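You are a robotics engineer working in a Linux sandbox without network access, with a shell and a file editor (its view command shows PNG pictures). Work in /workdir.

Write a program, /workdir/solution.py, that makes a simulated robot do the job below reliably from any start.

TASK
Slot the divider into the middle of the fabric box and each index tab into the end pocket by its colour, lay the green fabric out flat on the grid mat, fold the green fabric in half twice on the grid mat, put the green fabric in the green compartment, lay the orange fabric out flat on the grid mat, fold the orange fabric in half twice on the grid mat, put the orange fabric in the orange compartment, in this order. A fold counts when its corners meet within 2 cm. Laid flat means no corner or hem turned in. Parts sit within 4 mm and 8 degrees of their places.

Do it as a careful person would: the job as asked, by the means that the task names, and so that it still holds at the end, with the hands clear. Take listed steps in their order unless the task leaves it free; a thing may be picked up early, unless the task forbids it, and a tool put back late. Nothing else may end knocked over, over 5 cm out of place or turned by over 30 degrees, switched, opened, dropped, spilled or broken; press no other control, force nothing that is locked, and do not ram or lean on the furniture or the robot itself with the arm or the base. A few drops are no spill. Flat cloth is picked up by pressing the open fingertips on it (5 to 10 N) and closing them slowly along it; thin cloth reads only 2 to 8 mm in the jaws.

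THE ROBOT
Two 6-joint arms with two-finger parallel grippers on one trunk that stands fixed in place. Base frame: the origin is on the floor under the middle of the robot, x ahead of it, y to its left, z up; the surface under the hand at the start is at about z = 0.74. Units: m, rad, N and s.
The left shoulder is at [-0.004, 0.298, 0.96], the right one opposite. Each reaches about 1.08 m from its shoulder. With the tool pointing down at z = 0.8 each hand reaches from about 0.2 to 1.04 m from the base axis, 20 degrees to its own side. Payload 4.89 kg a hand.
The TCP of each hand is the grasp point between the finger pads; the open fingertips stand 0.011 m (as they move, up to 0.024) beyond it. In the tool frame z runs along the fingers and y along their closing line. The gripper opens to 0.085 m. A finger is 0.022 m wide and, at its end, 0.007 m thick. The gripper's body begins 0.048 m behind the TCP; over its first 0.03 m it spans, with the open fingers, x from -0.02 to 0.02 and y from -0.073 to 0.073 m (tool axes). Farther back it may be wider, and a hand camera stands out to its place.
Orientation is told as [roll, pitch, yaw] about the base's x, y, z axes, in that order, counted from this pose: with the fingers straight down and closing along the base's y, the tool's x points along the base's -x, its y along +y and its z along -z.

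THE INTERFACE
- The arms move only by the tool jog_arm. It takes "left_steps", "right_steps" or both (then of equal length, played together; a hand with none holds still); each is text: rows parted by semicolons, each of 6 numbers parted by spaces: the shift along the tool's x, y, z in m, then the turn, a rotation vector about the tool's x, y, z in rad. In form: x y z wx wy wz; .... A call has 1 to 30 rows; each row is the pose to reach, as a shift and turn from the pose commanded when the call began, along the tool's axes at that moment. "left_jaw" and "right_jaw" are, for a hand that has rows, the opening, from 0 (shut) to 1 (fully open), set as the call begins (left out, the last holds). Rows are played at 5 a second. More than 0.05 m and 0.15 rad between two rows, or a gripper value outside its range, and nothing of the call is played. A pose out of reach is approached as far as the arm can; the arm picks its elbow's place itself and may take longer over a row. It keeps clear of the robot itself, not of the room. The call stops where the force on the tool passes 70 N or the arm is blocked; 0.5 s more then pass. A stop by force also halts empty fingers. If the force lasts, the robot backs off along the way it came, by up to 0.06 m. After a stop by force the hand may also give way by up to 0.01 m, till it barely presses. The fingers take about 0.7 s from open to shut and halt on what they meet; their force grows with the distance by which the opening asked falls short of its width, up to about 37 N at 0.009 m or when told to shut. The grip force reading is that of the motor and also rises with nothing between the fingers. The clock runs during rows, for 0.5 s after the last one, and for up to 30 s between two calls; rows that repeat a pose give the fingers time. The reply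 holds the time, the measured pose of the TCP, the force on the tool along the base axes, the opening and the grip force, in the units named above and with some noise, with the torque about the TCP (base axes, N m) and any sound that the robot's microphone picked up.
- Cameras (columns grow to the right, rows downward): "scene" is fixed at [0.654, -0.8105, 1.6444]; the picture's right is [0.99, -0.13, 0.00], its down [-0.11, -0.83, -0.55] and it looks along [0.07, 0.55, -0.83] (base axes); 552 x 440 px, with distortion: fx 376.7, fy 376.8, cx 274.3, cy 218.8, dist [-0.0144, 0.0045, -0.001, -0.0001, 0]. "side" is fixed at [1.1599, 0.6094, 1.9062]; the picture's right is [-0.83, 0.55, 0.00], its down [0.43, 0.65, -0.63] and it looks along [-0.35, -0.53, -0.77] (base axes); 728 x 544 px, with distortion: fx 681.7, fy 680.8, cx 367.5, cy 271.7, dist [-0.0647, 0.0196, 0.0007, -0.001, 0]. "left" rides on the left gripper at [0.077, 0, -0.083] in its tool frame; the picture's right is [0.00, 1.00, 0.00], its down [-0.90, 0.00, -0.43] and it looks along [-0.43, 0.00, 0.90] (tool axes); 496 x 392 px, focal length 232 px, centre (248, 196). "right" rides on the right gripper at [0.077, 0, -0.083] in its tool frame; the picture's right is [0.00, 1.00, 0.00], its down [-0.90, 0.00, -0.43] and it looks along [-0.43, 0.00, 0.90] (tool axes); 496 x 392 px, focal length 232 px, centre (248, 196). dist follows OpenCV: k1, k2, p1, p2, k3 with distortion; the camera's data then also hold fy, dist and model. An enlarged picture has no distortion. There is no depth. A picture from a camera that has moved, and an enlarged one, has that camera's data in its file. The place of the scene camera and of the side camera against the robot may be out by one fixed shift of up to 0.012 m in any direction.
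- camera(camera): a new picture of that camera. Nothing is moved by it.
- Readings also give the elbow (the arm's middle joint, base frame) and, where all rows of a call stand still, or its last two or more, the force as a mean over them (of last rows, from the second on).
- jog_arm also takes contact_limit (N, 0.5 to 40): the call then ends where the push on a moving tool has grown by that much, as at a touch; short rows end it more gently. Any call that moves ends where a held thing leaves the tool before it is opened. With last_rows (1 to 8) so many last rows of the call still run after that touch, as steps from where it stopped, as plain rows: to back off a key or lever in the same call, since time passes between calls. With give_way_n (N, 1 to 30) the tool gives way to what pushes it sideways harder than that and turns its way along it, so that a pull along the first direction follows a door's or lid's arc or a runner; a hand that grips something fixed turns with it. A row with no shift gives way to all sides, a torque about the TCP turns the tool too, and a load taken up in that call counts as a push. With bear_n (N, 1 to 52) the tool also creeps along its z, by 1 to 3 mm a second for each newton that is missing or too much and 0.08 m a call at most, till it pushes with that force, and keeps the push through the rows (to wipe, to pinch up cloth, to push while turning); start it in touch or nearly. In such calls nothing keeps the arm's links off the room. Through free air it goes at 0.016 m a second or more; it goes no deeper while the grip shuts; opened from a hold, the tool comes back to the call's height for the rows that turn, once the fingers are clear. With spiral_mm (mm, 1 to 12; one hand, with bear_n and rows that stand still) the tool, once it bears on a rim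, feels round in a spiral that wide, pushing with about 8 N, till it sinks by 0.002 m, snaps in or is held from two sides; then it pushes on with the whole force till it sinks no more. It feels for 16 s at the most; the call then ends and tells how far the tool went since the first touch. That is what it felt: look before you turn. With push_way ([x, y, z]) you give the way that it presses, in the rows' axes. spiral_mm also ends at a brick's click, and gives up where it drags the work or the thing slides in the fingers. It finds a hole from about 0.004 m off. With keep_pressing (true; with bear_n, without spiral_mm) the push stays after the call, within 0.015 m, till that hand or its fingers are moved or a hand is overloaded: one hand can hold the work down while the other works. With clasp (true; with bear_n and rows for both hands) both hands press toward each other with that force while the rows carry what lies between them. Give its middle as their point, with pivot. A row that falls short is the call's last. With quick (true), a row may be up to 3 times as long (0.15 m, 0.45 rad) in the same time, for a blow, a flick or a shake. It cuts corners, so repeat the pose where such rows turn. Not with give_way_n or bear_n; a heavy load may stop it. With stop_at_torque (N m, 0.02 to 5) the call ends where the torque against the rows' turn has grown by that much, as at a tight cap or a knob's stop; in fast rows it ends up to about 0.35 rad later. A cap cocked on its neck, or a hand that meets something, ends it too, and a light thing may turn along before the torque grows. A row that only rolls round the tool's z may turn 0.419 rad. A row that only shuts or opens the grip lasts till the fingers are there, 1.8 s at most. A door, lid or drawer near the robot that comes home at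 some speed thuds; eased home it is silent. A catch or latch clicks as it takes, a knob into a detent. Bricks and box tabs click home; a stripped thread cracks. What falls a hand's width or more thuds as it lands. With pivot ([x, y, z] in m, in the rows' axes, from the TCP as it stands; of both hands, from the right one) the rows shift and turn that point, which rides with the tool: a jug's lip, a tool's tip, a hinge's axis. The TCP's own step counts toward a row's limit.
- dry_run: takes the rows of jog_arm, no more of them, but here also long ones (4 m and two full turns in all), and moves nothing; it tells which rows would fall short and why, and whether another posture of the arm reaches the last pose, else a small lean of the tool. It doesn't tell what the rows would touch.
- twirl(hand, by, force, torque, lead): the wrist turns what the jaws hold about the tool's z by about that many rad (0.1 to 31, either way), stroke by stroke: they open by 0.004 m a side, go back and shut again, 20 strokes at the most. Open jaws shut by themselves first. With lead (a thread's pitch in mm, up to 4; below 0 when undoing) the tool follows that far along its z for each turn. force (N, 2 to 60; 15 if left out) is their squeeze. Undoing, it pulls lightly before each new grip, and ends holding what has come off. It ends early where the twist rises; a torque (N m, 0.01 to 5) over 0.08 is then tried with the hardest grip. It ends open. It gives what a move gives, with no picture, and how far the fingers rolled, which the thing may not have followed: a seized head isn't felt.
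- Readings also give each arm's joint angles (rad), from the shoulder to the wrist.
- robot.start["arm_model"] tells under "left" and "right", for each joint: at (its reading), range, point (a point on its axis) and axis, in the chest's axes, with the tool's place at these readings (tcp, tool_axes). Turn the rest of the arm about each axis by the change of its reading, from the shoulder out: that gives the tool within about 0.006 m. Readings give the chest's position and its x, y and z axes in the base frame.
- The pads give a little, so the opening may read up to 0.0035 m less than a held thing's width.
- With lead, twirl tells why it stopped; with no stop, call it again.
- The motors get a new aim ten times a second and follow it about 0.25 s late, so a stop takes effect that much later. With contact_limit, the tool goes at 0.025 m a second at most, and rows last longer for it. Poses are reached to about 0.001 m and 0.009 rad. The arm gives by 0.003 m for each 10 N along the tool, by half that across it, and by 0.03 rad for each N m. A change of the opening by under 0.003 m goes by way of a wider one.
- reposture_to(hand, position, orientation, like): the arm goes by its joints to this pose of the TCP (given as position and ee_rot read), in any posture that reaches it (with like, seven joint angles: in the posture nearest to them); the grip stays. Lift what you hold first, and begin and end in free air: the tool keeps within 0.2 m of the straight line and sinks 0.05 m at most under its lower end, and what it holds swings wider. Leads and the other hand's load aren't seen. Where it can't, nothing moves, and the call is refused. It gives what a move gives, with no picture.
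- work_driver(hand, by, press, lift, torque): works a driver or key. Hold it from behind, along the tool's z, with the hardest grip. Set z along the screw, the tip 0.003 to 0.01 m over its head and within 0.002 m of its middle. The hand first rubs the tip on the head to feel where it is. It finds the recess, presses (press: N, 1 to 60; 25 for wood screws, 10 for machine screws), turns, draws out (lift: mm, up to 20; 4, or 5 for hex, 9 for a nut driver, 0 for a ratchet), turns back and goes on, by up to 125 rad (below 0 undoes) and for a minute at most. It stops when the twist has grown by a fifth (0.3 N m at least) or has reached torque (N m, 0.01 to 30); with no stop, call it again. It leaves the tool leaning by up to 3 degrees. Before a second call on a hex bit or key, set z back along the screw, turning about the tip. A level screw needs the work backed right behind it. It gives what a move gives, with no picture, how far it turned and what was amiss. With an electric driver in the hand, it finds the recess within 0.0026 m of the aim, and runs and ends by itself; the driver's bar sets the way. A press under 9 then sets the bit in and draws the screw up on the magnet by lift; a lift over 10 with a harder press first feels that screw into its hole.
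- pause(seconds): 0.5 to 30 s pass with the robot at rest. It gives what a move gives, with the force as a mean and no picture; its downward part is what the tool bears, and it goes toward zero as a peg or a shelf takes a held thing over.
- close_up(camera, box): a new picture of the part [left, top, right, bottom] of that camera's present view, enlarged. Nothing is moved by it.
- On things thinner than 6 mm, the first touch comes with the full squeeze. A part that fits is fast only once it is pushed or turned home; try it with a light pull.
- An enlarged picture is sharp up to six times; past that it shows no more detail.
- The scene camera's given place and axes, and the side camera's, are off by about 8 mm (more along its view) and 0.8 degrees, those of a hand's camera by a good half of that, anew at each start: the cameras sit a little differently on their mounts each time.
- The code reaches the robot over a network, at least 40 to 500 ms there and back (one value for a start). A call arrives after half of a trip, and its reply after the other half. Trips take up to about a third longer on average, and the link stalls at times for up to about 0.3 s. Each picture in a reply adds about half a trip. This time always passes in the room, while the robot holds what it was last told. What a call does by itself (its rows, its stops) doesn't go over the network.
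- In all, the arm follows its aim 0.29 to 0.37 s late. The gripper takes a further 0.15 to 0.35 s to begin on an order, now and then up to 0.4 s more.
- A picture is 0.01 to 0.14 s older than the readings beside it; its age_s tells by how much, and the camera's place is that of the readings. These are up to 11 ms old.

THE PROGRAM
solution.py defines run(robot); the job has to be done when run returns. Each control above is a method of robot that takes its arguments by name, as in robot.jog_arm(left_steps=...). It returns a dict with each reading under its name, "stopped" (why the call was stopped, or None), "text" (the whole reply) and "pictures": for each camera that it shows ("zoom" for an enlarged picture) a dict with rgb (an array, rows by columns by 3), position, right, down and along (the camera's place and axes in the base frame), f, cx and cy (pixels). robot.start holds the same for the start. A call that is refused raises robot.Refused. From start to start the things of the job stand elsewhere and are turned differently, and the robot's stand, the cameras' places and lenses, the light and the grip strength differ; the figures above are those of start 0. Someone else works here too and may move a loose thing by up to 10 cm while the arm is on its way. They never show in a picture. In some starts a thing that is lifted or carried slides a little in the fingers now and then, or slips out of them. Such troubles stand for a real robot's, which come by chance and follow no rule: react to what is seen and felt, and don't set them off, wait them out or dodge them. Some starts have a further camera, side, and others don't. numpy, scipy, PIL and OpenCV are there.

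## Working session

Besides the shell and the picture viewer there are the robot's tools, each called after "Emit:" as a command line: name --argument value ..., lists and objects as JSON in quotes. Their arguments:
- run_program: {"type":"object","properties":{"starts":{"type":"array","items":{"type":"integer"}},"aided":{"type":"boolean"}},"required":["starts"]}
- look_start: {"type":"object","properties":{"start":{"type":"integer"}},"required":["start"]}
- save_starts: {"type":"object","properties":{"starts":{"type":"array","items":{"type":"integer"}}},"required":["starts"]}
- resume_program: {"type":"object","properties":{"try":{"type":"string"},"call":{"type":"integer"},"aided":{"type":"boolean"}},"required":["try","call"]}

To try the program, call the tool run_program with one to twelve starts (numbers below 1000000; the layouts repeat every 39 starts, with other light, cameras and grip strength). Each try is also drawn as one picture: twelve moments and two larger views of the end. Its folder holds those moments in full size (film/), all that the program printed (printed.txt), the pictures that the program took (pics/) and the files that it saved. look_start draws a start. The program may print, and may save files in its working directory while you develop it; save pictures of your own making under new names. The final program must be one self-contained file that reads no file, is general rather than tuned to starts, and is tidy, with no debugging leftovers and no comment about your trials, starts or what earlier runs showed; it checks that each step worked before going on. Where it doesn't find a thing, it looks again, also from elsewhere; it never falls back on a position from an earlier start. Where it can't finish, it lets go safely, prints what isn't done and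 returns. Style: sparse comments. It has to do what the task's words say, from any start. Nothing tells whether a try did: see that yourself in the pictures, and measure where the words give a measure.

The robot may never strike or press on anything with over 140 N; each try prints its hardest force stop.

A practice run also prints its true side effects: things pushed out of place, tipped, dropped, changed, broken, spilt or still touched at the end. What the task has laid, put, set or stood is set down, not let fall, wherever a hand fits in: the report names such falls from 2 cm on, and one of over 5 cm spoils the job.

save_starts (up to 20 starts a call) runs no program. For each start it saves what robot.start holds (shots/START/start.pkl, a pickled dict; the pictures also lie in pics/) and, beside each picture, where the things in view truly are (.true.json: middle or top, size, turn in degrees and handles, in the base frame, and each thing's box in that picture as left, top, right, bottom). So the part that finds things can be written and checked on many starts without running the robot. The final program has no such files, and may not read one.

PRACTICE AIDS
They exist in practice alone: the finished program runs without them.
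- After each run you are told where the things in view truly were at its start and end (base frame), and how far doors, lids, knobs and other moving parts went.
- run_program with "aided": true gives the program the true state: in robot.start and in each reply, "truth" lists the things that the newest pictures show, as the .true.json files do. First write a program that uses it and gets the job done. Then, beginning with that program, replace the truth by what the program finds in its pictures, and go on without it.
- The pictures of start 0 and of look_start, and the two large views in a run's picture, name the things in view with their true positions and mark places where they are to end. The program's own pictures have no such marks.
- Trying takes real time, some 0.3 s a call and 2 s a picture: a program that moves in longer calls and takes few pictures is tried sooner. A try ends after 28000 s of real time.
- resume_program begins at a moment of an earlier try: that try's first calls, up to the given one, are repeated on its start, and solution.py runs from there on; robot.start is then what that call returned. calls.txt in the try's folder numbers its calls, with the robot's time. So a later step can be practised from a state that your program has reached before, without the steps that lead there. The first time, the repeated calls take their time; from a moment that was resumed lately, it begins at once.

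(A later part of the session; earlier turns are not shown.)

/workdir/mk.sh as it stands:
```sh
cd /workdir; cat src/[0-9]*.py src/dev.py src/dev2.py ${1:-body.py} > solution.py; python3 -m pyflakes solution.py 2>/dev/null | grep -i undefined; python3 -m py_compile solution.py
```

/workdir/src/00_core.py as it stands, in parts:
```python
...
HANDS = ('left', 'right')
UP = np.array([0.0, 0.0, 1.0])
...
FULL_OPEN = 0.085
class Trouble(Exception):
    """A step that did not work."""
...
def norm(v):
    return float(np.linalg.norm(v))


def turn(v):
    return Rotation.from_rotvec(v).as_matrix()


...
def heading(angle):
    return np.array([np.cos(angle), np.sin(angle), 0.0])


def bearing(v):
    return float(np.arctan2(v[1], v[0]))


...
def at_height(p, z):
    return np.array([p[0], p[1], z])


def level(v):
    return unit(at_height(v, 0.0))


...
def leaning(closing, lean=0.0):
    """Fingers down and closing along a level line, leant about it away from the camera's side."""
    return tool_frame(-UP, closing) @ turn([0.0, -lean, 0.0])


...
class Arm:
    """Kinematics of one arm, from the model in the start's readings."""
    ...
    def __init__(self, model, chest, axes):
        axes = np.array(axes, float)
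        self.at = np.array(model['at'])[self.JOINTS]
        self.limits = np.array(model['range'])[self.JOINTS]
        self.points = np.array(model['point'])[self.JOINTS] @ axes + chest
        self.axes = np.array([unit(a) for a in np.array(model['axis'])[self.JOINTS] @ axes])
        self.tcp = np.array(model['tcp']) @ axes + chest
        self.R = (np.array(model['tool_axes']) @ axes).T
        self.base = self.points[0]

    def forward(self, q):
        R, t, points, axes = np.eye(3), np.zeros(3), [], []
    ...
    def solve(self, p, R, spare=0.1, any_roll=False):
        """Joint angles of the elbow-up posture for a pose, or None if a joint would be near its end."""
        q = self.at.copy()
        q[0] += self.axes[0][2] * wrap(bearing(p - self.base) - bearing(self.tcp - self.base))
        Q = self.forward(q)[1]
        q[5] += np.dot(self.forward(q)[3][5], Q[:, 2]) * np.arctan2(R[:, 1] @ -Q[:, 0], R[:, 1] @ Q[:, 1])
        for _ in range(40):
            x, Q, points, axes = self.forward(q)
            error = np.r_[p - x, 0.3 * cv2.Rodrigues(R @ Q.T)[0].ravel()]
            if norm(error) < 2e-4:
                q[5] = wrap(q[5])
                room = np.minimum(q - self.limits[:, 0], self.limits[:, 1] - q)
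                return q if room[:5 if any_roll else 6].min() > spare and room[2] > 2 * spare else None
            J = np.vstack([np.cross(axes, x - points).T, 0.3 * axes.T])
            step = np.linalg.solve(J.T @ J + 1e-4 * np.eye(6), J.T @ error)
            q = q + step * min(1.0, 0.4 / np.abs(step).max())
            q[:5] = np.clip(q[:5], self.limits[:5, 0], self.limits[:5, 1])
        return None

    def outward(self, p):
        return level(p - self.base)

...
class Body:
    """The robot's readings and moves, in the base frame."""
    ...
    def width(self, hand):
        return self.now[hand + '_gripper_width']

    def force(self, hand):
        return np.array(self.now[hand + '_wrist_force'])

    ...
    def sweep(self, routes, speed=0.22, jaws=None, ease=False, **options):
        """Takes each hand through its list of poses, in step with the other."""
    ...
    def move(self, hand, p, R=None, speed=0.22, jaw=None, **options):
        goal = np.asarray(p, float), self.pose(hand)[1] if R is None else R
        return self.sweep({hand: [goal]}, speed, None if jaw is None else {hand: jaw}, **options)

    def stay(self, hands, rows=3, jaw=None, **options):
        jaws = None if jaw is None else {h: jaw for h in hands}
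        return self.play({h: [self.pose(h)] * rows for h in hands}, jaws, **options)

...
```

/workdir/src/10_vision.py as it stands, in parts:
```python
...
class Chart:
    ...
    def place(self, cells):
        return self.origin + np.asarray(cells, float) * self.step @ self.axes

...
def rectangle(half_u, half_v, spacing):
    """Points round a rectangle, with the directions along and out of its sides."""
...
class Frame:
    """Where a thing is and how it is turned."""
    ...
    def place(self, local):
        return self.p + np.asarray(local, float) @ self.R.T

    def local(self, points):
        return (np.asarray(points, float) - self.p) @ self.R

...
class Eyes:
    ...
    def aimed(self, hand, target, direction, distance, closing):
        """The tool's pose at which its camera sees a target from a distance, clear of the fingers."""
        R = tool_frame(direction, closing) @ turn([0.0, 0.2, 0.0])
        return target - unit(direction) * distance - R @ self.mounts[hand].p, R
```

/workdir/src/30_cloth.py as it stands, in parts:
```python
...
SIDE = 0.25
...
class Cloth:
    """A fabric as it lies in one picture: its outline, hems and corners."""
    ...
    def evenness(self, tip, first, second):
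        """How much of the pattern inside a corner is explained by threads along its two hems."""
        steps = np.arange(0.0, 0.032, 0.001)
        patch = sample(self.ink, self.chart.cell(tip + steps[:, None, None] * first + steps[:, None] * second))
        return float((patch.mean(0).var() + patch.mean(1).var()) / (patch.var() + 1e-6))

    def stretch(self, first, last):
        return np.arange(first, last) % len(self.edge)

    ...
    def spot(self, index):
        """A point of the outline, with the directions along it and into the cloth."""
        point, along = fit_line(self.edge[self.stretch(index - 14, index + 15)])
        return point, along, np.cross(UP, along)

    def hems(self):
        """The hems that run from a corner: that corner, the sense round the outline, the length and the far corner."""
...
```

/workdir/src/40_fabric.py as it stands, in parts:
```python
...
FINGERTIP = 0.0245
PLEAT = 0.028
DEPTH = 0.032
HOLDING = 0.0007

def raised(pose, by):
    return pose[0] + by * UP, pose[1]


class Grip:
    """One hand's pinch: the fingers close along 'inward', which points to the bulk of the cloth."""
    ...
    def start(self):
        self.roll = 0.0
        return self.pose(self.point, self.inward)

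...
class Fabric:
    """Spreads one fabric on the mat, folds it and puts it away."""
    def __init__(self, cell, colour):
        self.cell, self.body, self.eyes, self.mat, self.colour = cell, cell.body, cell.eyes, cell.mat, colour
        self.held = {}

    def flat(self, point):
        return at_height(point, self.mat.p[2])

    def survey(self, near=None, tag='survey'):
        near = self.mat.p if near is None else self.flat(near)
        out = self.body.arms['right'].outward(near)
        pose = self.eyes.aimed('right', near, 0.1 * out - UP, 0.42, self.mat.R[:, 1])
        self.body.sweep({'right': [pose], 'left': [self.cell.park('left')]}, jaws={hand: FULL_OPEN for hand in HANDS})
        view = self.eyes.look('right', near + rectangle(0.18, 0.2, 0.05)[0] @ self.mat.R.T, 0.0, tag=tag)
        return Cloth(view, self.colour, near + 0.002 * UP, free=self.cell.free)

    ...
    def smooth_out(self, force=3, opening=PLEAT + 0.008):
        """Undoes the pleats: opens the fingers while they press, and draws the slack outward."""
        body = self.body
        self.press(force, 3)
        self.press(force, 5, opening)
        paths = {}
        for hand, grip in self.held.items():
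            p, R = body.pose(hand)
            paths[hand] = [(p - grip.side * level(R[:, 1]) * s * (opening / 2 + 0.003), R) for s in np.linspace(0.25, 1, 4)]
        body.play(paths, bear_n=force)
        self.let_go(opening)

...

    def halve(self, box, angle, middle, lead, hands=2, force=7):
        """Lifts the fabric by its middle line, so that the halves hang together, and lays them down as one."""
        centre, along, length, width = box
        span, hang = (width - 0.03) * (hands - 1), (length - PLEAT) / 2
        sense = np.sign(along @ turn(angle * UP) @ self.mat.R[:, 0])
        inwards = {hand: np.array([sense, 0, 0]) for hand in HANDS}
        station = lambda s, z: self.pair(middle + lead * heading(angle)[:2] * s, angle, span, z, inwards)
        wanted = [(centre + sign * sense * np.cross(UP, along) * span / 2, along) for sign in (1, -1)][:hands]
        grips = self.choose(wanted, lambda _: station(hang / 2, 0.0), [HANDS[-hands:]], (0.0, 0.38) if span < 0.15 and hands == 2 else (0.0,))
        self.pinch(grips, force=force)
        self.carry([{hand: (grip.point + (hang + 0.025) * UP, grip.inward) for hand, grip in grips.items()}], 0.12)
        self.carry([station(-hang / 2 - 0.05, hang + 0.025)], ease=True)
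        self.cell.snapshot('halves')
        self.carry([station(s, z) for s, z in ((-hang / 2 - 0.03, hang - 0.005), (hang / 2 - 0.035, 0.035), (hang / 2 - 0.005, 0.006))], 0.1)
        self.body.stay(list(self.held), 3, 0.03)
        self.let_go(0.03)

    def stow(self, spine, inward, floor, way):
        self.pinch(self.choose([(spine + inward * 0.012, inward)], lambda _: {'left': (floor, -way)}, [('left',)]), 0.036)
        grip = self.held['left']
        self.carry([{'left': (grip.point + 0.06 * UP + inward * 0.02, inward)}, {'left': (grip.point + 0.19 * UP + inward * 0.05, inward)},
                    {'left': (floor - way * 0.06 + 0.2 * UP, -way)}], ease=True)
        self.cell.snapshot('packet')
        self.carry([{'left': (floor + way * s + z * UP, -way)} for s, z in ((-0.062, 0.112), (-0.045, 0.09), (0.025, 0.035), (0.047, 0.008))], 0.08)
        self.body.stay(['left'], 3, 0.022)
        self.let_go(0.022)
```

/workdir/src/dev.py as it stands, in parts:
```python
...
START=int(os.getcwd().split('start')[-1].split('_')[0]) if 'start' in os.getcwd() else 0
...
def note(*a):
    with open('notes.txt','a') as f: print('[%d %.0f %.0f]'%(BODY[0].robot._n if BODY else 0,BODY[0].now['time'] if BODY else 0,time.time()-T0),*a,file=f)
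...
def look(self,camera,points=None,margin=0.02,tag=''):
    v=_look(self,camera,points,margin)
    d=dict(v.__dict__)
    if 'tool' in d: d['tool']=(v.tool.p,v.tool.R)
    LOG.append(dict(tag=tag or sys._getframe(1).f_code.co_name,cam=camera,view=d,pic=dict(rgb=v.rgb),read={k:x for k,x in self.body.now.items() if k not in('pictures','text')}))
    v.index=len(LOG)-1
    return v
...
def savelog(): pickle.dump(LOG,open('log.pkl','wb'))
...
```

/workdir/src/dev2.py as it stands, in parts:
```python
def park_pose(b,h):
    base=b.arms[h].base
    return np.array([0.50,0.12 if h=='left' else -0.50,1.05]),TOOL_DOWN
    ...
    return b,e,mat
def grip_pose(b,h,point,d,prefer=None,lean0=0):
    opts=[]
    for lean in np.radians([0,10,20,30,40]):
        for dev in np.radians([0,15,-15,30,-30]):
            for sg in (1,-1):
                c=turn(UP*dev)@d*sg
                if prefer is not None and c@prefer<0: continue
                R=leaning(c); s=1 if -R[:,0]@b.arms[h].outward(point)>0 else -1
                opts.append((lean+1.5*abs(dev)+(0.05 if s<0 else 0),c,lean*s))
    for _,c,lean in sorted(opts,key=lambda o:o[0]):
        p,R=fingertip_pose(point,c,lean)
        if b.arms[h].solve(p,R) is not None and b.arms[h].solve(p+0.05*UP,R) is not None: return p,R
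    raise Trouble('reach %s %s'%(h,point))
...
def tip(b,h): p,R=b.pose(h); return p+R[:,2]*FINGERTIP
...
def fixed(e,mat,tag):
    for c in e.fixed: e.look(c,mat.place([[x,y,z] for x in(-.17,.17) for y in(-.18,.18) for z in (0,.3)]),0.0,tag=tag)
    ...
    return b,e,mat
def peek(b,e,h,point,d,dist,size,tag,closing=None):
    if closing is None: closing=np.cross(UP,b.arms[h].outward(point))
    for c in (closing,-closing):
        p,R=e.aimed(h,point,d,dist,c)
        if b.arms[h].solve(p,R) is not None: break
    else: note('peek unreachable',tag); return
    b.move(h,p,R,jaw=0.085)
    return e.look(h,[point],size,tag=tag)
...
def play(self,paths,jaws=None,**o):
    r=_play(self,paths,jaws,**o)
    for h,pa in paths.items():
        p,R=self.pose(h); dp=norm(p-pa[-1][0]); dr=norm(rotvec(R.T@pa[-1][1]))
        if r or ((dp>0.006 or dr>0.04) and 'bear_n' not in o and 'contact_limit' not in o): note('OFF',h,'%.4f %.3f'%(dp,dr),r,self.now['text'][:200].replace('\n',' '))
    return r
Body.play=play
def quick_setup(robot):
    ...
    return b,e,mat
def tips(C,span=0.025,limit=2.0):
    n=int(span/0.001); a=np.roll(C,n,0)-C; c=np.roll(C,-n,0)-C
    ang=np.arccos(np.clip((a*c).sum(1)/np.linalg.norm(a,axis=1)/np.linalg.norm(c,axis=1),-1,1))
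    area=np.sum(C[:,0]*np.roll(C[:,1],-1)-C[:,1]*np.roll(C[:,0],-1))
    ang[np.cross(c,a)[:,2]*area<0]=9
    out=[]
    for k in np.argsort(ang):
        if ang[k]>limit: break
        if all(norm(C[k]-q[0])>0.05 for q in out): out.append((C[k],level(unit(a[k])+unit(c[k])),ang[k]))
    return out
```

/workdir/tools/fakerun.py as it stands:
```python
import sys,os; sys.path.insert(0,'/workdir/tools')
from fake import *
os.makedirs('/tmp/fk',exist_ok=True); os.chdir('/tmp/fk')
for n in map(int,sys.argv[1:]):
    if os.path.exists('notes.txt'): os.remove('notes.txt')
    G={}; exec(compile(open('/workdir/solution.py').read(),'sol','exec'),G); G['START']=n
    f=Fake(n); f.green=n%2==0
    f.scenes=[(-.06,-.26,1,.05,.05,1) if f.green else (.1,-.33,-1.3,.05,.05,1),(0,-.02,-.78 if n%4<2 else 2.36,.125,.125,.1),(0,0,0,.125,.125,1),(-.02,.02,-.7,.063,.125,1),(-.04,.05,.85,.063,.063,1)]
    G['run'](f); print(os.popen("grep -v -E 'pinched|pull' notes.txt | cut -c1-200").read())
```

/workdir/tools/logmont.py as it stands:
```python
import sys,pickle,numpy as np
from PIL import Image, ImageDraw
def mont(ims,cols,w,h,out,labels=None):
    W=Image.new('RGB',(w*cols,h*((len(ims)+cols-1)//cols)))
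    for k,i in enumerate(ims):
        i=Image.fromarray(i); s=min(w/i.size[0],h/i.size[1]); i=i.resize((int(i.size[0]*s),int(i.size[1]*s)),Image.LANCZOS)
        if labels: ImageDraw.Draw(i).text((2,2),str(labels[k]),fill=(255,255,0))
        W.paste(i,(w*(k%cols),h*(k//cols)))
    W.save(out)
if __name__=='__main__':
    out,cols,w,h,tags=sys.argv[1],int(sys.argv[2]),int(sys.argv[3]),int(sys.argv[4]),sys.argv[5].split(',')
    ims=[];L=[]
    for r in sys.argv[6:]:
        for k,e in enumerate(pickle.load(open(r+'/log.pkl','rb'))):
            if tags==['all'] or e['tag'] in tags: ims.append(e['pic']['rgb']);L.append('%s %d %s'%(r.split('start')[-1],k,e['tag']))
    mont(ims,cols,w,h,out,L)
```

View /workdir/view/a.png

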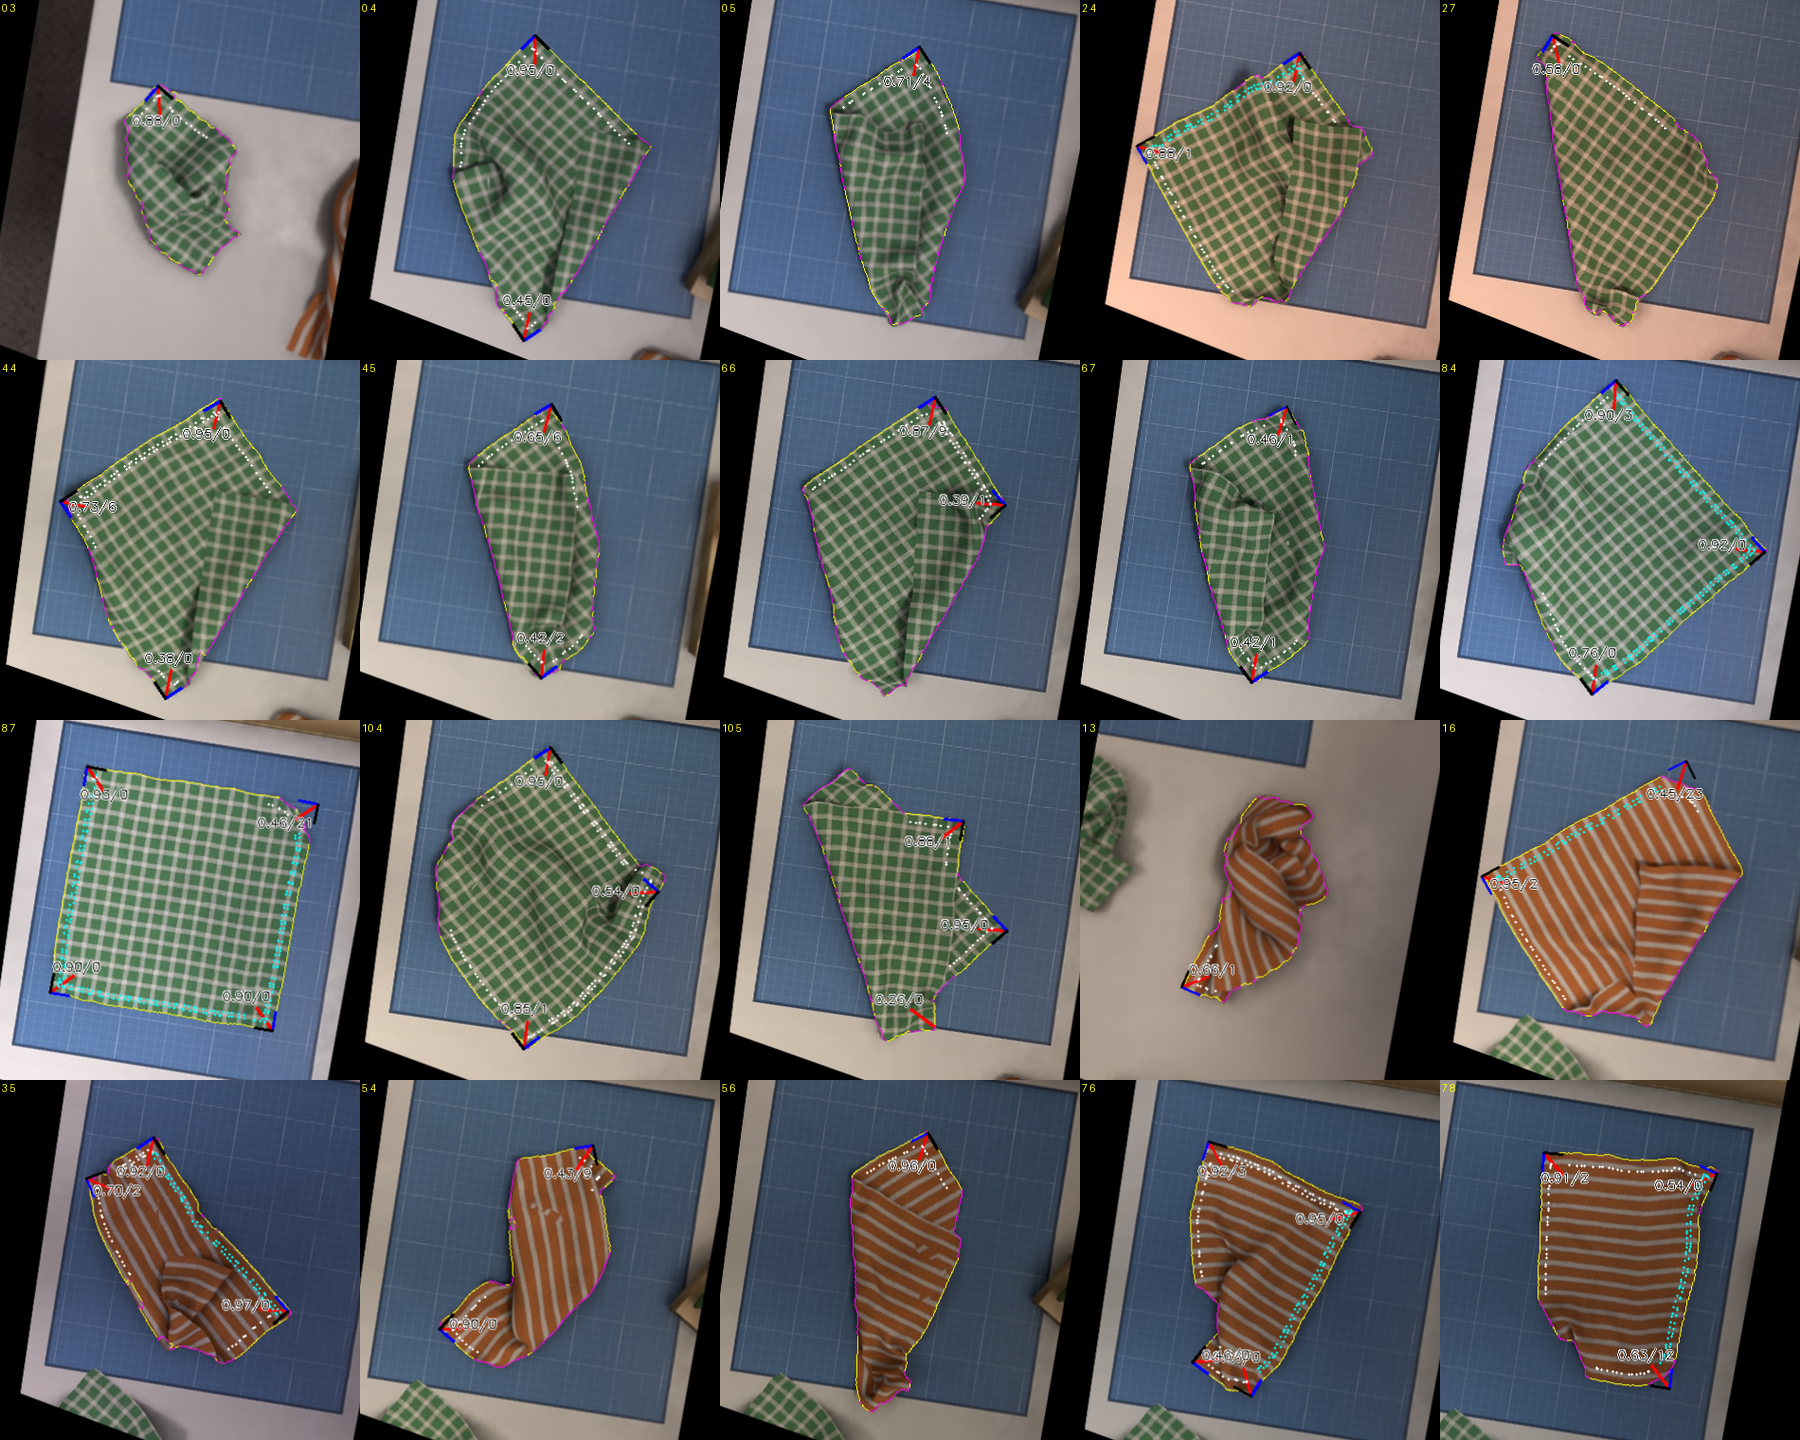

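```bash
cd /workdir && python3 - <<'EOF'
s=open('src/40_fabric.py').read()
s=s.replace('''PLEAT = 0.028
DEPTH = 0.032
''','''PLEAT = 0.034
DEPTH = 0.032
MARGIN = 0.016
''')
a=s.index("    def survey("); b=s.index("    def halve(")
s=s[:a]+'''    def tip(self, hand):
        p, R = self.body.pose(hand)
        return p + FINGERTIP * R[:, 2]

    def survey(self, near=None, tag='survey'):
        near = self.mat.p if near is None else self.flat(near)
        out = self.body.arms['right'].outward(near)
        pose = self.eyes.aimed('right', near, 0.1 * out - UP, 0.42, self.mat.R[:, 1])
        self.body.sweep({'right': [pose], 'left': [self.cell.park('left')]}, jaws={hand: FULL_OPEN for hand in HANDS})
        view = self.eyes.look('right', near + rectangle(0.18, 0.2, 0.05)[0] @ self.mat.R.T, 0.0, tag=tag)
        return Cloth(view, self.colour, near + 0.002 * UP, free=self.cell.free)

    def choose(self, wanted, finish=None, hands=(HANDS, HANDS[::-1]), tilts=(0.0,)):
        """The best grips for a list of (point, inward), judged there and at the station that finish(grips) gives."""
        best = (-np.inf, None)
        for hands, tilt, sides in itertools.product(hands, tilts, itertools.product((1, -1), repeat=len(wanted))):
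            grips = {}
            for hand, side, (point, inward), (other, _) in zip(hands, sides, wanted, wanted[::-1]):
                away = np.sign(leaning(side * inward)[:, 0] @ (point - other))
                grips[hand] = Grip(self.body.arms[hand], self.flat(point), inward, side, tilt * away)
            score = 0.0
            for station in [None] + ([finish(grips)] if finish else []):
                poses = {hand: grip.pose(*station[hand]) if station else grip.start() for hand, grip in grips.items()}
                if None in poses.values() or not all(self.cell.clear(*pose) for pose in poses.values()):
                    break
                both = {**{hand: self.body.pose(hand) for hand in self.held}, **poses}
                room = self.body.room(both) if len(both) == 2 else 1.0
                if room < 0.015:
                    break
                score += min(room, 0.06) - 0.3 * sum(1 + R[2, 2] for _, R in poses.values())
                score -= sum(0.003 * abs(grip.roll) + 0.2 * max(abs(grip.roll) - 2.7, 0) for grip in grips.values())
            else:
                best = max(best, (score, grips), key=lambda option: option[0])
        return best[1]

    def pinch(self, grips, opening=None, force=7):
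        if grips is None:
            raise Trouble('the %s fabric is out of reach' % self.colour)
        body = self.body
        poses = {hand: grip.start() for hand, grip in grips.items()}
        body.sweep({hand: [raised(pose, 0.06)] for hand, pose in poses.items()}, jaws={hand: opening or PLEAT for hand in grips})
        body.sweep({hand: [raised(pose, 0.004)] for hand, pose in poses.items()}, 0.12)
        body.stay(grips, 4, bear_n=force)
        body.stay(grips, 5, 0.0, bear_n=force)
        body.sweep({hand: [raised(body.pose(hand), 0.025)] for hand in grips}, 0.1)
        self.held.update(grips)
        note('pinched', [(h, body.width(h), body.now[h + '_gripper_force']) for h in grips])
        self.check_hold()

    def check_hold(self):
        if any(self.body.width(hand) < HOLDING for hand in self.held):
            raise Trouble('the %s fabric is not in the fingers' % self.colour)

    def carry(self, stations, speed=0.2, **options):
        """Takes the held points through stations, each a dict of hand: (point, inward)."""
        routes = {hand: [grip.pose(*s[hand], down=s[hand][0][2] < self.mat.p[2] + 0.04) for s in stations]
                  for hand, grip in self.held.items()}
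        if any(pose is None for route in routes.values() for pose in route):
            raise Trouble('the way with the %s fabric is out of reach' % self.colour)
        stopped = self.body.sweep(routes, speed, **options)
        self.check_hold()
        if stopped:
            raise Trouble(stopped)
        for hand, grip in self.held.items():
            grip.point, grip.inward = stations[-1][hand]

    def smooth_out(self, force=3):
        """Undoes the pleats: opens the fingers while they press, and draws the slack outward."""
        body, opening = self.body, PLEAT + 0.006
        body.stay(self.held, 3, bear_n=force)
        body.stay(self.held, 5, opening, bear_n=force)
        paths = {}
        for hand, grip in self.held.items():
            p, R = body.pose(hand)
            paths[hand] = [(p - grip.side * level(R[:, 1]) * s * (opening / 2 + 0.003), R) for s in np.linspace(0.25, 1, 4)]
        body.play(paths, bear_n=force)
        self.let_go(opening, 0)

    def let_go(self, opening=0.03, rows=3):
        if rows:
            self.body.stay(self.held, rows, opening)
        self.body.sweep({hand: [raised(self.body.pose(hand), 0.06)] for hand in self.held}, 0.15, {hand: opening for hand in self.held})
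        self.held = {}

    def set_down(self):
        """Lowers whatever is still held onto the table and opens the fingers."""
        body = self.body
        self.held = {hand: grip for hand, grip in self.held.items() if body.width(hand) > HOLDING}
        if self.held:
            body.sweep({hand: [raised(body.pose(hand), self.mat.p[2] + 0.012 - self.tip(hand)[2])] for hand in self.held})
            self.let_go()

    def pair(self, middle, angle, span, height, inwards):
        """A station with the left hand and the right a span apart, on a line turned from the mat's width."""
        frame = Frame.flat(self.mat.place([*middle, height]), bearing(self.mat.R[:, 0]) + angle)
        return {hand: (frame.place([0, sign * span / 2, 0]), frame.R @ inwards[hand]) for hand, sign in zip(HANDS, (1, -1))}

    @staticmethod
    def lead(grips):
        """1 if the held edge of the cloth is the far one once the left hand is on the left, else -1."""
        across = grips['left'].point - grips['right'].point
        return -np.sign(sum(np.cross(grip.inward, across)[2] for grip in grips.values()))

    def sheet(self, grips, ahead, height, span=None, lead=None, inwards=None):
        """A station with both hands across the mat, so far ahead in the direction of laying."""
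        span = span or norm(grips['left'].point - grips['right'].point)
        lead = lead or self.lead(grips)
        inwards = inwards or {hand: np.array([-lead, 0, 0]) for hand in HANDS}
        return self.pair((lead * ahead - 0.01, min(0.01, 0.125 - span / 2)), 0.0, span, height, inwards)

    def tauten(self, most):
        """Draws the right hand away from the left till the cloth pulls; gives the span that is just taut."""
        p, R = self.body.pose('right')
        away = level(self.tip('right') - self.tip('left'))
        stopped = self.body.play({'right': [(p + away * s, R) for s in np.arange(0.004, most, 0.004)]}, contact_limit=2.0)
        self.check_hold()
        pull = (self.body.force('left') - self.body.force('right')) @ away / 2
        span = norm(self.tip('right') - self.tip('left'))
        note('taut', span, norm(self.body.pose('right')[0] - p), pull, stopped)
        return span - 0.003 - 0.0006 * np.clip(pull, 0, 12)

    def lay(self, lead, inwards=None, slack=0.05):
        """Hangs the fabric from both hands, taut, and lays it down with its lower edge trailing."""
        span = norm(at_height(self.held['left'].point - self.held['right'].point, 0.0)) - 0.012
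        station = lambda ahead, height: self.sheet(self.held, ahead, height, span, lead, inwards)
        self.carry([station(-0.05, 0.28)], ease=True)
        span = self.tauten(slack)
        self.carry([station(-0.14, 0.27)], ease=True)
        self.cell.snapshot('sheet')
        self.carry([station(*s) for s in ((-0.135, 0.22), (0.05, 0.04), (0.087, 0.012), (0.077, 0.004))], 0.12)

    @staticmethod
    def by_corner(corner, sense):
        """Where to pinch next to a corner so that the pleat lies along one of its hems."""
        along, inward = corner.side(sense), corner.side(-sense)
        return corner.tip + along * (MARGIN + 1.4 * corner.missing) + inward * DEPTH, inward

    def hem_grips(self, cloth, used):
        """Grips at both ends of the most promising hem, if a long one is in reach."""
        options = []
        for hem in cloth.hems():
            wanted = [self.by_corner(hem.corner, hem.sense)]
            if hem.end:
                wanted.append(self.by_corner(hem.end, -hem.sense))
            else:
                point, _, inward = cloth.spot(hem.corner.index + hem.sense * int(hem.length / cloth.chart.step - 30))
                wanted.append((point + inward * DEPTH, inward))
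            score = hem.length + 0.1 * (hem.corner.merit + (hem.end.merit if hem.end else 0))
            score -= 0.1 * sum(norm(point - spot) < 0.05 for point, _ in wanted for spot in used)
            if hem.length > 0.165 and hem.corner.merit > 0.6:
                options.append((-score, len(options), wanted))
        for _, _, wanted in sorted(options):
            tilts = (0.0, 0.3) if norm(wanted[0][0] - wanted[1][0]) < 0.17 else (0.0,)
            grips = self.choose(wanted, lambda grips: self.sheet(grips, 0.087, 0.0), tilts=tilts)
            if grips:
                return grips
        return None

    def lay_out(self, grips):
        self.pinch(grips)
        self.lay(self.lead(grips))
        self.smooth_out()

    def edge_spots(self, cloth):
        """Places on the outline to hang the fabric from, best first: on a hem, a little way from a corner."""
        options = []
        for hem in cloth.hems():
            run = min(hem.length - 0.022, 0.065)
            score = hem.corner.merit + 15 * run + min(hem.length, 0.12) * 3
            options.append((score, hem.corner.index + hem.sense * int(run / cloth.chart.step)))
        for index in range(0, len(cloth.edge), 20):
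            point, along, inward = cloth.spot(index)
            even = cloth.evenness(point + 0.004 * inward - 0.016 * along, along, inward)
            options.append((0.7 * cloth.hem[cloth.stretch(index - 25, index + 25)].mean() + 0.7 * even, index))
        options = sorted(((score + self.cell.chance.uniform(0, 0.15), index) for score, index in options), reverse=True)
        return [cloth.spot(index) for _, index in options if cloth.seen[index % len(cloth.edge)]]

    def tail_grips(self):
        """Looks at the trailing end with the free hand; gives a grip at its farthest corner."""
        near, out = self.mat.place([-0.02, 0.05, 0.002]), self.body.arms['left'].outward(self.mat.p)
        self.body.move('left', *self.eyes.aimed('left', near, 0.5 * out - UP, 0.33, np.cross(UP, out)), jaw=FULL_OPEN)
        cloth = Cloth(self.eyes.look('left', [near], 0.16, tag='tail'), self.colour, near, free=self.cell.free)
        held = self.flat(self.tip('right'))
        far = int(np.argmax(np.linalg.norm(cloth.edge - held, axis=1)))
        line = level(cloth.edge[far] - held)
        corners = [c for c in cloth.corners if c.merit > 0.35 and norm(c.tip - held) > norm(cloth.edge[far] - held) - 0.04]
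        options = [self.by_corner(corner, sense) for corner in corners[:1] for sense in (1, -1)]
        options.sort(key=lambda option: abs(option[1] @ line))
        note('tail', norm(cloth.edge[far] - held), [(round(c.merit, 2), round(c.missing, 3)) for c in corners])
        for wanted in options + [(cloth.edge[far] - 0.022 * line, np.cross(UP, line)), (cloth.edge[far] - DEPTH * line, -line)]:
            grips = self.choose([wanted], hands=[('left',)])
            if grips:
                return grips
        return None

    def stretch_out(self, cloth):
        """Hangs the fabric from its edge, takes its lowest corner in the other hand, and lays it down taut between them."""
        station = lambda v, z: {'right': (self.mat.place([-0.02, v, z]), -self.mat.R[:, 0])}
        options = (self.choose([(point + EDGE * inward, -along)], lambda _: station(-0.17, 0.0), [('right',)])
                   for point, along, inward in self.edge_spots(cloth))
        self.pinch(next(filter(None, options), None))
        grip = self.held['right']
        note('edge', self.mat.local(grip.point))
        self.carry([{'right': (grip.point + 0.28 * UP, grip.inward)}, station(0.11, 0.33)], ease=True)
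        self.cell.snapshot('hang')
        self.carry([station(0.09, 0.29), station(-0.17, 0.03)], 0.15)
        for attempt in range(3):
            try:
                self.pinch(self.tail_grips())
                break
            except Trouble:
                self.held.pop('left', None)
                if attempt == 2 or self.body.width('right') < HOLDING:
                    raise
        back = turn((np.pi / 2 - bearing(self.held['left'].point - grip.point)) * UP)
        self.lay(1, {hand: back @ grip.inward for hand, grip in self.held.items()}, 0.12)
        self.let_go()

    def is_flat(self, cloth):
        corners = sorted(cloth.corners[:4], key=lambda c: c.index)
        return (len(corners) == 4 and cloth.area > 0.93 * SIDE ** 2 and max(c.missing for c in corners) < 0.006
                and all(abs(norm(a.tip - b.tip) - SIDE) < 0.016 for a, b in zip(corners, corners[1:] + corners[:1])))

    def spread(self, near, tries=6):
        cloth, laid, used = self.survey(near), 0, []
        for k in range(tries + 1):
            note('cloth %.4f' % cloth.area, ['%s %.2f %.0f' % (self.mat.local(c.tip)[:2].round(2), c.merit, 1000 * c.missing) for c in cloth.corners])
            if self.is_flat(cloth) or k == tries or cloth.area > 0.058:
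                return cloth
            grips = self.hem_grips(cloth, used) if laid < 2 else None
            try:
                if grips:
                    note('lay_out')
                    self.lay_out(grips)
                    laid, used = laid + 1, [grip.point for grip in grips.values()]
                else:
                    note('stretch_out')
                    self.stretch_out(cloth)
                    laid, used = 0, []
            except Trouble as trouble:
                note(trouble)
                self.set_down()
            cloth = self.survey(cloth.middle if not self.cell.lifted(self) else None)

'''+s[b:]
s=s.replace("""        self.body.stay(list(self.held), 3, 0.03)
        self.let_go(0.03)""","        self.let_go()").replace("""        self.body.stay(['left'], 3, 0.022)
""","").replace("self.cell.lifted(self)","self.moved").replace("        self.held = {}\n\n    def flat","        self.held, self.moved = {}, False\n\n    def flat")
s=s.replace("        for hand, grip in self.held.items():\n            grip.point, grip.inward = stations[-1][hand]\n","        self.moved = True\n        for hand, grip in self.held.items():\n            grip.point, grip.inward = stations[-1][hand]\n")
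s=s.replace("MARGIN = 0.016\n","MARGIN = 0.016\nEDGE = 0.01\n")
open('src/40_fabric.py','w').write(s)
s=open('src/dev2.py').read()
a=s.index("def grip_pose"); b=s.index("def peek")
s=s[:a]+s[b:]
a=s.index("def tips"); s=s[:a]
s=s.replace("if r or ((dp>0.006 or dr>0.04) and 'bear_n' not in o and 'contact_limit' not in o): note('OFF',h,'%.4f %.3f'%(dp,dr),r,self.now['text'][:200].replace('\\n',' '))","if 'contact_limit' not in o and (r or ((dp>0.008 or dr>0.04) and 'bear_n' not in o)): note('OFF',h,'%.4f %.3f'%(dp,dr),r)")
open('src/dev2.py','w').write(s)
EOF
cat > body.py <<'EOF'
class Cell:
    def __init__(s,robot):
        s.body,s.eyes,s.mat=quick_setup(robot); s.chance=np.random.default_rng(START)
    def park(s,h): return park_pose(s.body,h)
    def free(s,p): return s.mat.local(p)[...,1]<0.19
    def clear(s,p,R):
        c=s.mat.local(p+Arm.HAND[:,:3]@R.T); r=Arm.HAND[:,3]
        return not ((c[:,1]+r>0.19)&(c[:,2]-r<0.065)).any()
    def snapshot(s,tag):
        c=s.eyes.fixed[-1]; s.eyes.look(c,[s.body.pose(h)[0]+dz*UP for h in HANDS for dz in (0,-0.25) if s.body.width(h)<0.02],0.08,tag=tag)
def closeups(f,pts,tag):
    b,e=f.body,f.eyes
    for p in pts: peek(b,e,'right',p,-UP+0.5*b.arms['right'].outward(p),0.2,0.045,tag)
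def chain(robot):
    cell=Cell(robot); mat=cell.mat; U,V=mat.R[:,0],mat.R[:,1]
    col=['green','orange','orange'][START%3]; k=START//3
    f=Fabric(cell,col)
    cloth=f.spread(np.array([.62,-.47,.74] if col=='green' else [.79,-.56,.74]),tries=4)
    if cloth.area<0.054: return
    closeups(f,[c.tip+0.015*c.inward for c in cloth.corners[:4]],'flatc')
    return
    box=cloth.box(U); note('box',box)
    f.halve(box,-0.7,np.array([-0.02,0.02]),-1)
    cloth=f.survey(tag='fold1'); a=turn(-0.7*UP); box=cloth.box(a@V); note('box',box)
    f.halve(box,0.85,np.array([-0.06,0.04]),1,hands=2-k%2)
    cloth=f.survey(tag='fold2'); a=turn(0.85*UP)@U; box=cloth.box(a); note('box',box)
    closeups(f,[box[0]-box[1]*box[2]/2+s*np.cross(UP,box[1])*box[3]/2 for s in(1,-1)],'fold2c')
    cell.body.move('right',*cell.park('right'))
    floor=np.array([.719,.069,.746] if col=='green' else [.891,.042,.746])
    f.stow(box[0]+box[1]*box[2]/2,-box[1],floor,V)
    peek(cell.body,cell.eyes,'left',floor,-UP+0.6*cell.body.arms['left'].outward(floor),0.3,0.1,'stowed')
def run(robot):
    try: chain(robot)
    except Exception: note(traceback.format_exc())
    savelog()
EOF
sh mk.sh; cat tools/fake.py
```

```text
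"""Kinematics-only stand-in, to catch plain coding errors before a real try."""
from lib import *
class Fake:
    class Refused(Exception): pass
    def __init__(s,n=0):
        s.start=start(n); s.r=dict(s.start); s._n=0; s.b=Body(s); s.mount=Eyes(s.b).mounts; s.scenes=[]; s.k=0; s.minroom=1
    def jog_arm(s,**k):
        s._n+=1; s.r=dict(s.r); n=0; s.b.now=s.r; allp={h:[s.b.pose(h)] for h in HANDS}
        for h in HANDS:
            if h+'_steps' not in k: continue
            rows=np.array([r.split() for r in k[h+'_steps'].split(';')],float); n=len(rows); assert n<=30
            s.b.now=s.r; p,R=s.b.pose(h); last=(p,R); lq=s.b.joints(h)
            for r in rows:
                P,Q=p+R@r[:3],R@turn(r[3:]); m=3 if k.get('quick') else 1
                assert norm(P-last[0])<=.05*m and norm(rotvec(last[1].T@Q))<=.15*m,(h,'step',norm(P-last[0]),norm(rotvec(last[1].T@Q)))
                q=s.b.arms[h].solve(P,Q,spare=0.0)
                if q is None: print('  UNREACHABLE',s._n,h,P)
                else:
                    if np.abs(q-lq)[:5].max()>.8: print('  JUMP',s._n,h,lq,q)
                    lq=q; pts=s.b.arms[h].forward(q)[2]
                    if pts[3:,2].min()<.87: print('  LOW WRIST',s._n,h,pts[3:].round(2).tolist())
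                last=(P,Q); allp[h].append(last)
            s.r[h+'_position']=[round(float(x),5) for x in P]; s.r[h+'_ee_rot']=[round(float(x),5) for x in Rotation.from_matrix(Q@TOOL_DOWN).as_euler('xyz')]; s.r[h+'_joint angles']=list(np.insert(lq,2,0))
            if h+'_jaw' in k:
                if k[h+'_jaw']>0 and s.r[h+'_gripper_width']<.003: s.pending=True
                s.r[h+'_gripper_width']=max(k[h+'_jaw']*.085,.002)
        rm=[s.b.room({h:allp[h][min(i,len(allp[h])-1)] for h in HANDS}) for i in range(0,n+1,2)]; rm=[x for x in rm if x>-1]
        if rm and min(rm)<0.015: print('  ROOM',s._n,round(min(rm),3))
        if getattr(s,'pending',0): s.k+=1; s.pending=False
        s.r['time']+=n/5+.8; return s.r
    def pause(s,seconds): s._n+=1; s.r['time']+=seconds+.5; return s.r
    def camera(s,camera): return s.close_up(camera,None)
    def close_up(s,camera,box):
        s._n+=1; pic=dict(s.start['pictures'][camera]); s.b.now=s.r
        if camera in HANDS:
            F=Frame(*s.b.pose(camera)).holding(s.mount[camera]); pic.update(position=F.p,right=F.R[:,0],down=F.R[:,1],along=F.R[:,2])
        v=View(pic); px=np.stack(np.meshgrid(np.arange(v.size[0]),np.arange(v.size[1])),-1); M=Frame.flat([.725,-.226,.74],np.radians(-9))
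        l=M.local(v.on_plane(px,.74)); im=np.full(pic['rgb'].shape,150,np.uint8)
        im[(np.abs(l[...,0])<.16)&(np.abs(l[...,1])<.175)]=(70,105,150)
        if s.scenes and s._n>6:
            u,w,a,hu,hv,cut=s.scenes[min(s.k,len(s.scenes)-1)]; c=Frame.flat([u,w,0],a).local(l)
            m=(np.abs(c[...,0])<hu)&(np.abs(c[...,1])<hv)&(c[...,0]+c[...,1]>-cut)
            im[m]=(70,120,70) if s.green else (170,95,55); im[m&((c[...,0]+hu)%.018>.009)&((c[...,0]+hu)%.018<.014)&(c[...,0]<hu-.008)]=150
        pic['rgb']=cv2.GaussianBlur(im,(0,0),.6); return dict(pictures={camera:pic})
```

```bash
cd /workdir && sed -i 's/f.green=n%2==0/f.green=n%3==0/; s/(0,-.02,-.78 if n%4<2 else 2.36,.125,.125,.1)/(0,-.02,.78 if n%4<2 else 2.36,.125,.125,.1)/' tools/fakerun.py && python3 tools/fakerun.py 0 1 2 3 2>&1 | cut -c1-170
```

```text
[8 14 2] cloth 0.0100 ['[ 0.01 -0.25] 0.95 0', '[-0.05 -0.33] 0.95 0', '[-0.13 -0.28] 0.95 0', '[-0.07 -0.19] 0.94 1']
[8 14 10] stretch_out
[13 23 10] edge [-0.0861 -0.2909  0.    ]
[18 35 11] tail 0.10848330895352191 []
[20 36 12] tail 0.10848330895352191 []
[22 37 13] tail 0.10848330895352191 []
[22 37 13] the green fabric is out of reach
[27 44 14] cloth 0.0514 ['[-0.18 -0.02] 0.94 0', '[0.   0.16] 0.93 1', '[ 0.18 -0.02] 0.92 2']
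[27 44 16] lay_out
[34 61 17] taut 0.19560438140313433 0.0479985551865887 -0.6624497753371605 None
[43 76 19] cloth 0.0620 ['[-0.12 -0.12] 0.95 0', '[0.13 0.12] 0.94 2', '[-0.12  0.12] 0.93 1', '[ 0.12 -0.12] 0.93 0']

[8 15 2] cloth 0.0098 ['[ 0.04 -0.3 ] 0.92 0', '[ 0.07 -0.39] 0.92 0', '[ 0.13 -0.27] 0.90 1', '[ 0.16 -0.36] 0.89 0']
[8 15 10] stretch_out
[13 23 10] edge [ 0.0604 -0.3315  0.    ]
[22 37 12] the orange fabric is not in view
[27 44 12] cloth 0.0509 ['[0.   0.16] 0.95 0', '[ 0.17 -0.02] 0.95 0', '[-0.18 -0.02] 0.95 1']
[27 44 13] lay_out
[34 61 13] taut 0.2434489021684295 0.04800476330532212 0.23643768527280948 None
[43 76 15] cloth 0.0620 ['[ 0.12 -0.12] 0.95 0', '[-0.12 -0.12] 0.94 0', '[-0.12  0.12] 0.94 2', '[0.12 0.12] 0.90 0']

[8 14 2] cloth 0.0098 ['[ 0.07 -0.39] 0.92 0', '[ 0.04 -0.3 ] 0.91 0', '[ 0.13 -0.27] 0.90 0', '[ 0.16 -0.37] 0.90 0']
[8 14 10] stretch_out
[13 22 10] edge [ 0.1384 -0.3272  0.    ]
[22 37 11] the orange fabric is not in view
[27 44 12] cloth 0.0508 ['[-0.    0.15] 0.96 0', '[-0.18 -0.02] 0.95 1', '[-0.   -0.19] 0.95 0']
[27 44 12] lay_out
[34 61 13] taut 0.24277126718562567 0.04799644257650769 -0.4938858224873249 None
[43 77 15] cloth 0.0620 ['[-0.12 -0.12] 0.95 0', '[ 0.12 -0.12] 0.94 0', '[-0.12  0.12] 0.93 1', '[0.12 0.12] 0.92 1']

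[8 15 2] cloth 0.0100 ['[-0.13 -0.28] 0.96 1', '[-0.07 -0.19] 0.96 0', '[ 0.01 -0.24] 0.95 0', '[-0.05 -0.33] 0.94 1']
[8 15 10] stretch_out
[13 23 10] edge [-0.0334 -0.2298  0.    ]
[19 39 11] tail 0.10848332372885991 []
[21 40 12] tail 0.10809815651801179 []
[23 41 13] tail 0.10848332372885991 []
[23 41 13] the green fabric is out of reach
[28 48 14] cloth 0.0513 ['[ 0.  -0.2] 0.94 1', '[-0.18 -0.02] 0.93 1', '[-0.    0.16] 0.91 1']
[28 48 15] lay_out
[35 65 15] taut 0.2437040043674591 0.0480032082261175 -0.3252705983364054 None
[44 80 17] cloth 0.0619 ['[ 0.12 -0.12] 0.94 1', '[-0.12 -0.12] 0.94 0', '[-0.12  0.12] 0.93 1', '[0.12 0.12] 0.92 1']
```

```bash
cd /workdir && python3 - <<'EOF'
s=open('src/00_core.py').read()
s=s.replace('''        for _ in range(40):
            x, Q, points, axes = self.forward(q)''','''        wrist = p - R[:, 2] * (self.tcp - self.points[4]) @ self.R[:, 2]
        if norm(wrist - self.points[1]) > self.stretch:
            return None
        for _ in range(20):
            x, Q, points, axes = self.forward(q)''').replace("wrist = p - R[:, 2] * (self.tcp - self.points[4]) @ self.R[:, 2]","wrist = p - R[:, 2] * np.dot(self.tcp - self.points[4], self.R[:, 2])")
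s=s.replace("        self.base = self.points[0]\n","        self.base = self.points[0]\n        self.stretch = np.linalg.norm(np.diff(self.points[1:5], axis=0), axis=1).sum()\n")
open('src/00_core.py','w').write(s)
s=open('tools/fake.py').read()
s=s.replace("s.scenes[min(s.k,len(s.scenes)-1)]","s.scenes[min(s.k+(camera=='left' and s.r['right_gripper_width']<.003),len(s.scenes)-1)]")
open('tools/fake.py','w').write(s)
EOF
cat > /tmp/t.py <<'EOF'
import sys,time; sys.path.insert(0,'/workdir/tools')
from lib import *
class P: start=start(0)
b=Body(P); a=b.arms['left']; print(a.points,a.stretch,a.tcp)
for r in (0.7,0.85,0.9,0.92,0.93,0.95,1.0,1.1):
    t=time.time(); q=a.solve(a.base*[1,1,0]+r*heading(-.8)+.8*UP,leaning([1,0,0])); print(r,q is not None,time.time()-t)
EOF
python3 /tmp/t.py; sh mk.sh; python3 tools/fakerun.py 0 1 2 3 2>&1 | cut -c1-170
```

```text
[[ 0.0599  0.42    0.96  ]
 [-0.0037  0.2975  0.96  ]
 [ 0.1829  0.3483  1.3605]
 [ 0.53    0.168   1.3357]
 [ 0.4715  0.0553  1.3357]
 [ 0.5603  0.0092  1.2357]] 0.9636890456189615 [0.5603 0.0092 1.0936]
0.7 True 0.005652904510498047
0.85 True 0.003935337066650391
0.9 True 0.00407099723815918
0.92 False 0.006327629089355469
0.93 False 0.012642860412597656
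0.95 False 0.01137232780456543
1.0 False 0.0007529258728027344
1.1 False 0.0006647109985351562
[8 14 2] cloth 0.0100 ['[ 0.01 -0.25] 0.95 0', '[-0.05 -0.33] 0.95 0', '[-0.13 -0.28] 0.95 0', '[-0.07 -0.19] 0.94 1']
[8 14 4] stretch_out
[13 23 4] edge [-0.0861 -0.2909  0.    ]
[18 35 5] tail 0.3267002768653296 [(np.float64(0.97), np.float64(0.0))]
[25 53 6] taut 0.3977227709095872 0.11600392579563851 -0.6629322220721285 None
[32 66 7] cloth 0.0514 ['[-0.18 -0.02] 0.94 0', '[0.   0.16] 0.93 1', '[ 0.18 -0.02] 0.92 2']
[32 66 8] lay_out
[39 83 9] taut 0.19560438140313433 0.0479985551865887 -0.6624497753371605 None
[48 98 11] cloth 0.0620 ['[-0.12 -0.12] 0.95 0', '[0.13 0.12] 0.94 2', '[-0.12  0.12] 0.93 1', '[ 0.12 -0.12] 0.93 0']

[8 15 2] cloth 0.0098 ['[ 0.04 -0.3 ] 0.92 0', '[ 0.07 -0.39] 0.92 0', '[ 0.13 -0.27] 0.90 1', '[ 0.16 -0.36] 0.89 0']
[8 15 3] stretch_out
[13 23 3] edge [ 0.0604 -0.3315  0.    ]
[18 35 4] tail 0.32562426057296456 [(np.float64(0.96), np.float64(0.001))]
[25 53 5] taut 0.3965993429142312 0.11599717453455495 0.23663395184420913 None
[32 66 6] cloth 0.0508 ['[0.   0.16] 0.95 0', '[ 0.17 -0.02] 0.95 0', '[-0.18 -0.02] 0.95 1']
[32 66 7] lay_out
[39 83 7] taut 0.24342603619148195 0.048003208226117575 0.23643020821236516 None
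[48 98 9] cloth 0.0620 ['[ 0.12 -0.12] 0.95 0', '[-0.12 -0.12] 0.94 0', '[-0.12  0.12] 0.94 2', '[0.12 0.12] 0.90 0']

[8 14 2] cloth 0.0098 ['[ 0.07 -0.39] 0.92 0', '[ 0.04 -0.3 ] 0.91 0', '[ 0.13 -0.27] 0.90 0', '[ 0.16 -0.37] 0.90 0']
[8 14 2] stretch_out
[13 22 3] edge [ 0.1384 -0.3272  0.    ]
[18 35 4] tail 0.3255103269247082 [(np.float64(0.95), np.float64(0.0))]
[25 54 4] taut 0.39660777854197465 0.11599512791492579 -0.4938123768948479 None
[27 55 5] the way with the orange fabric is out of reach
[32 63 6] cloth 0.0508 ['[-0.    0.15] 0.96 0', '[-0.18 -0.02] 0.95 1', '[ 0.   -0.19] 0.95 0']
[32 63 6] lay_out
[39 80 7] taut 0.24269085177555907 0.04799644257650765 -0.49388489260544105 None
[48 96 8] cloth 0.0620 ['[-0.12 -0.12] 0.95 0', '[ 0.12 -0.12] 0.94 0', '[-0.12  0.12] 0.93 1', '[0.12 0.12] 0.92 1']

[8 15 2] cloth 0.0100 ['[-0.13 -0.28] 0.96 1', '[-0.07 -0.19] 0.96 0', '[ 0.01 -0.24] 0.95 0', '[-0.05 -0.33] 0.94 1']
[8 15 4] stretch_out
[13 23 4] edge [-0.0334 -0.2298  0.    ]
[19 39 6] tail 0.32571597444107925 [(np.float64(0.95), np.float64(0.001))]
[26 57 6] taut 0.39668873692102724 0.11599404855422536 -0.32480842625617035 None
[33 69 8] cloth 0.0513 ['[ 0.   -0.19] 0.94 0', '[-0.18 -0.02] 0.93 1', '[-0.    0.16] 0.92 1']
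[33 69 8] lay_out
[40 86 9] taut 0.2437367528997754 0.04800320822611752 -0.3252309092196069 None
[49 102 10] cloth 0.0619 ['[ 0.12 -0.12] 0.94 1', '[-0.12 -0.12] 0.94 0', '[-0.12  0.12] 0.93 2', '[0.12 0.12] 0.92 0']
```

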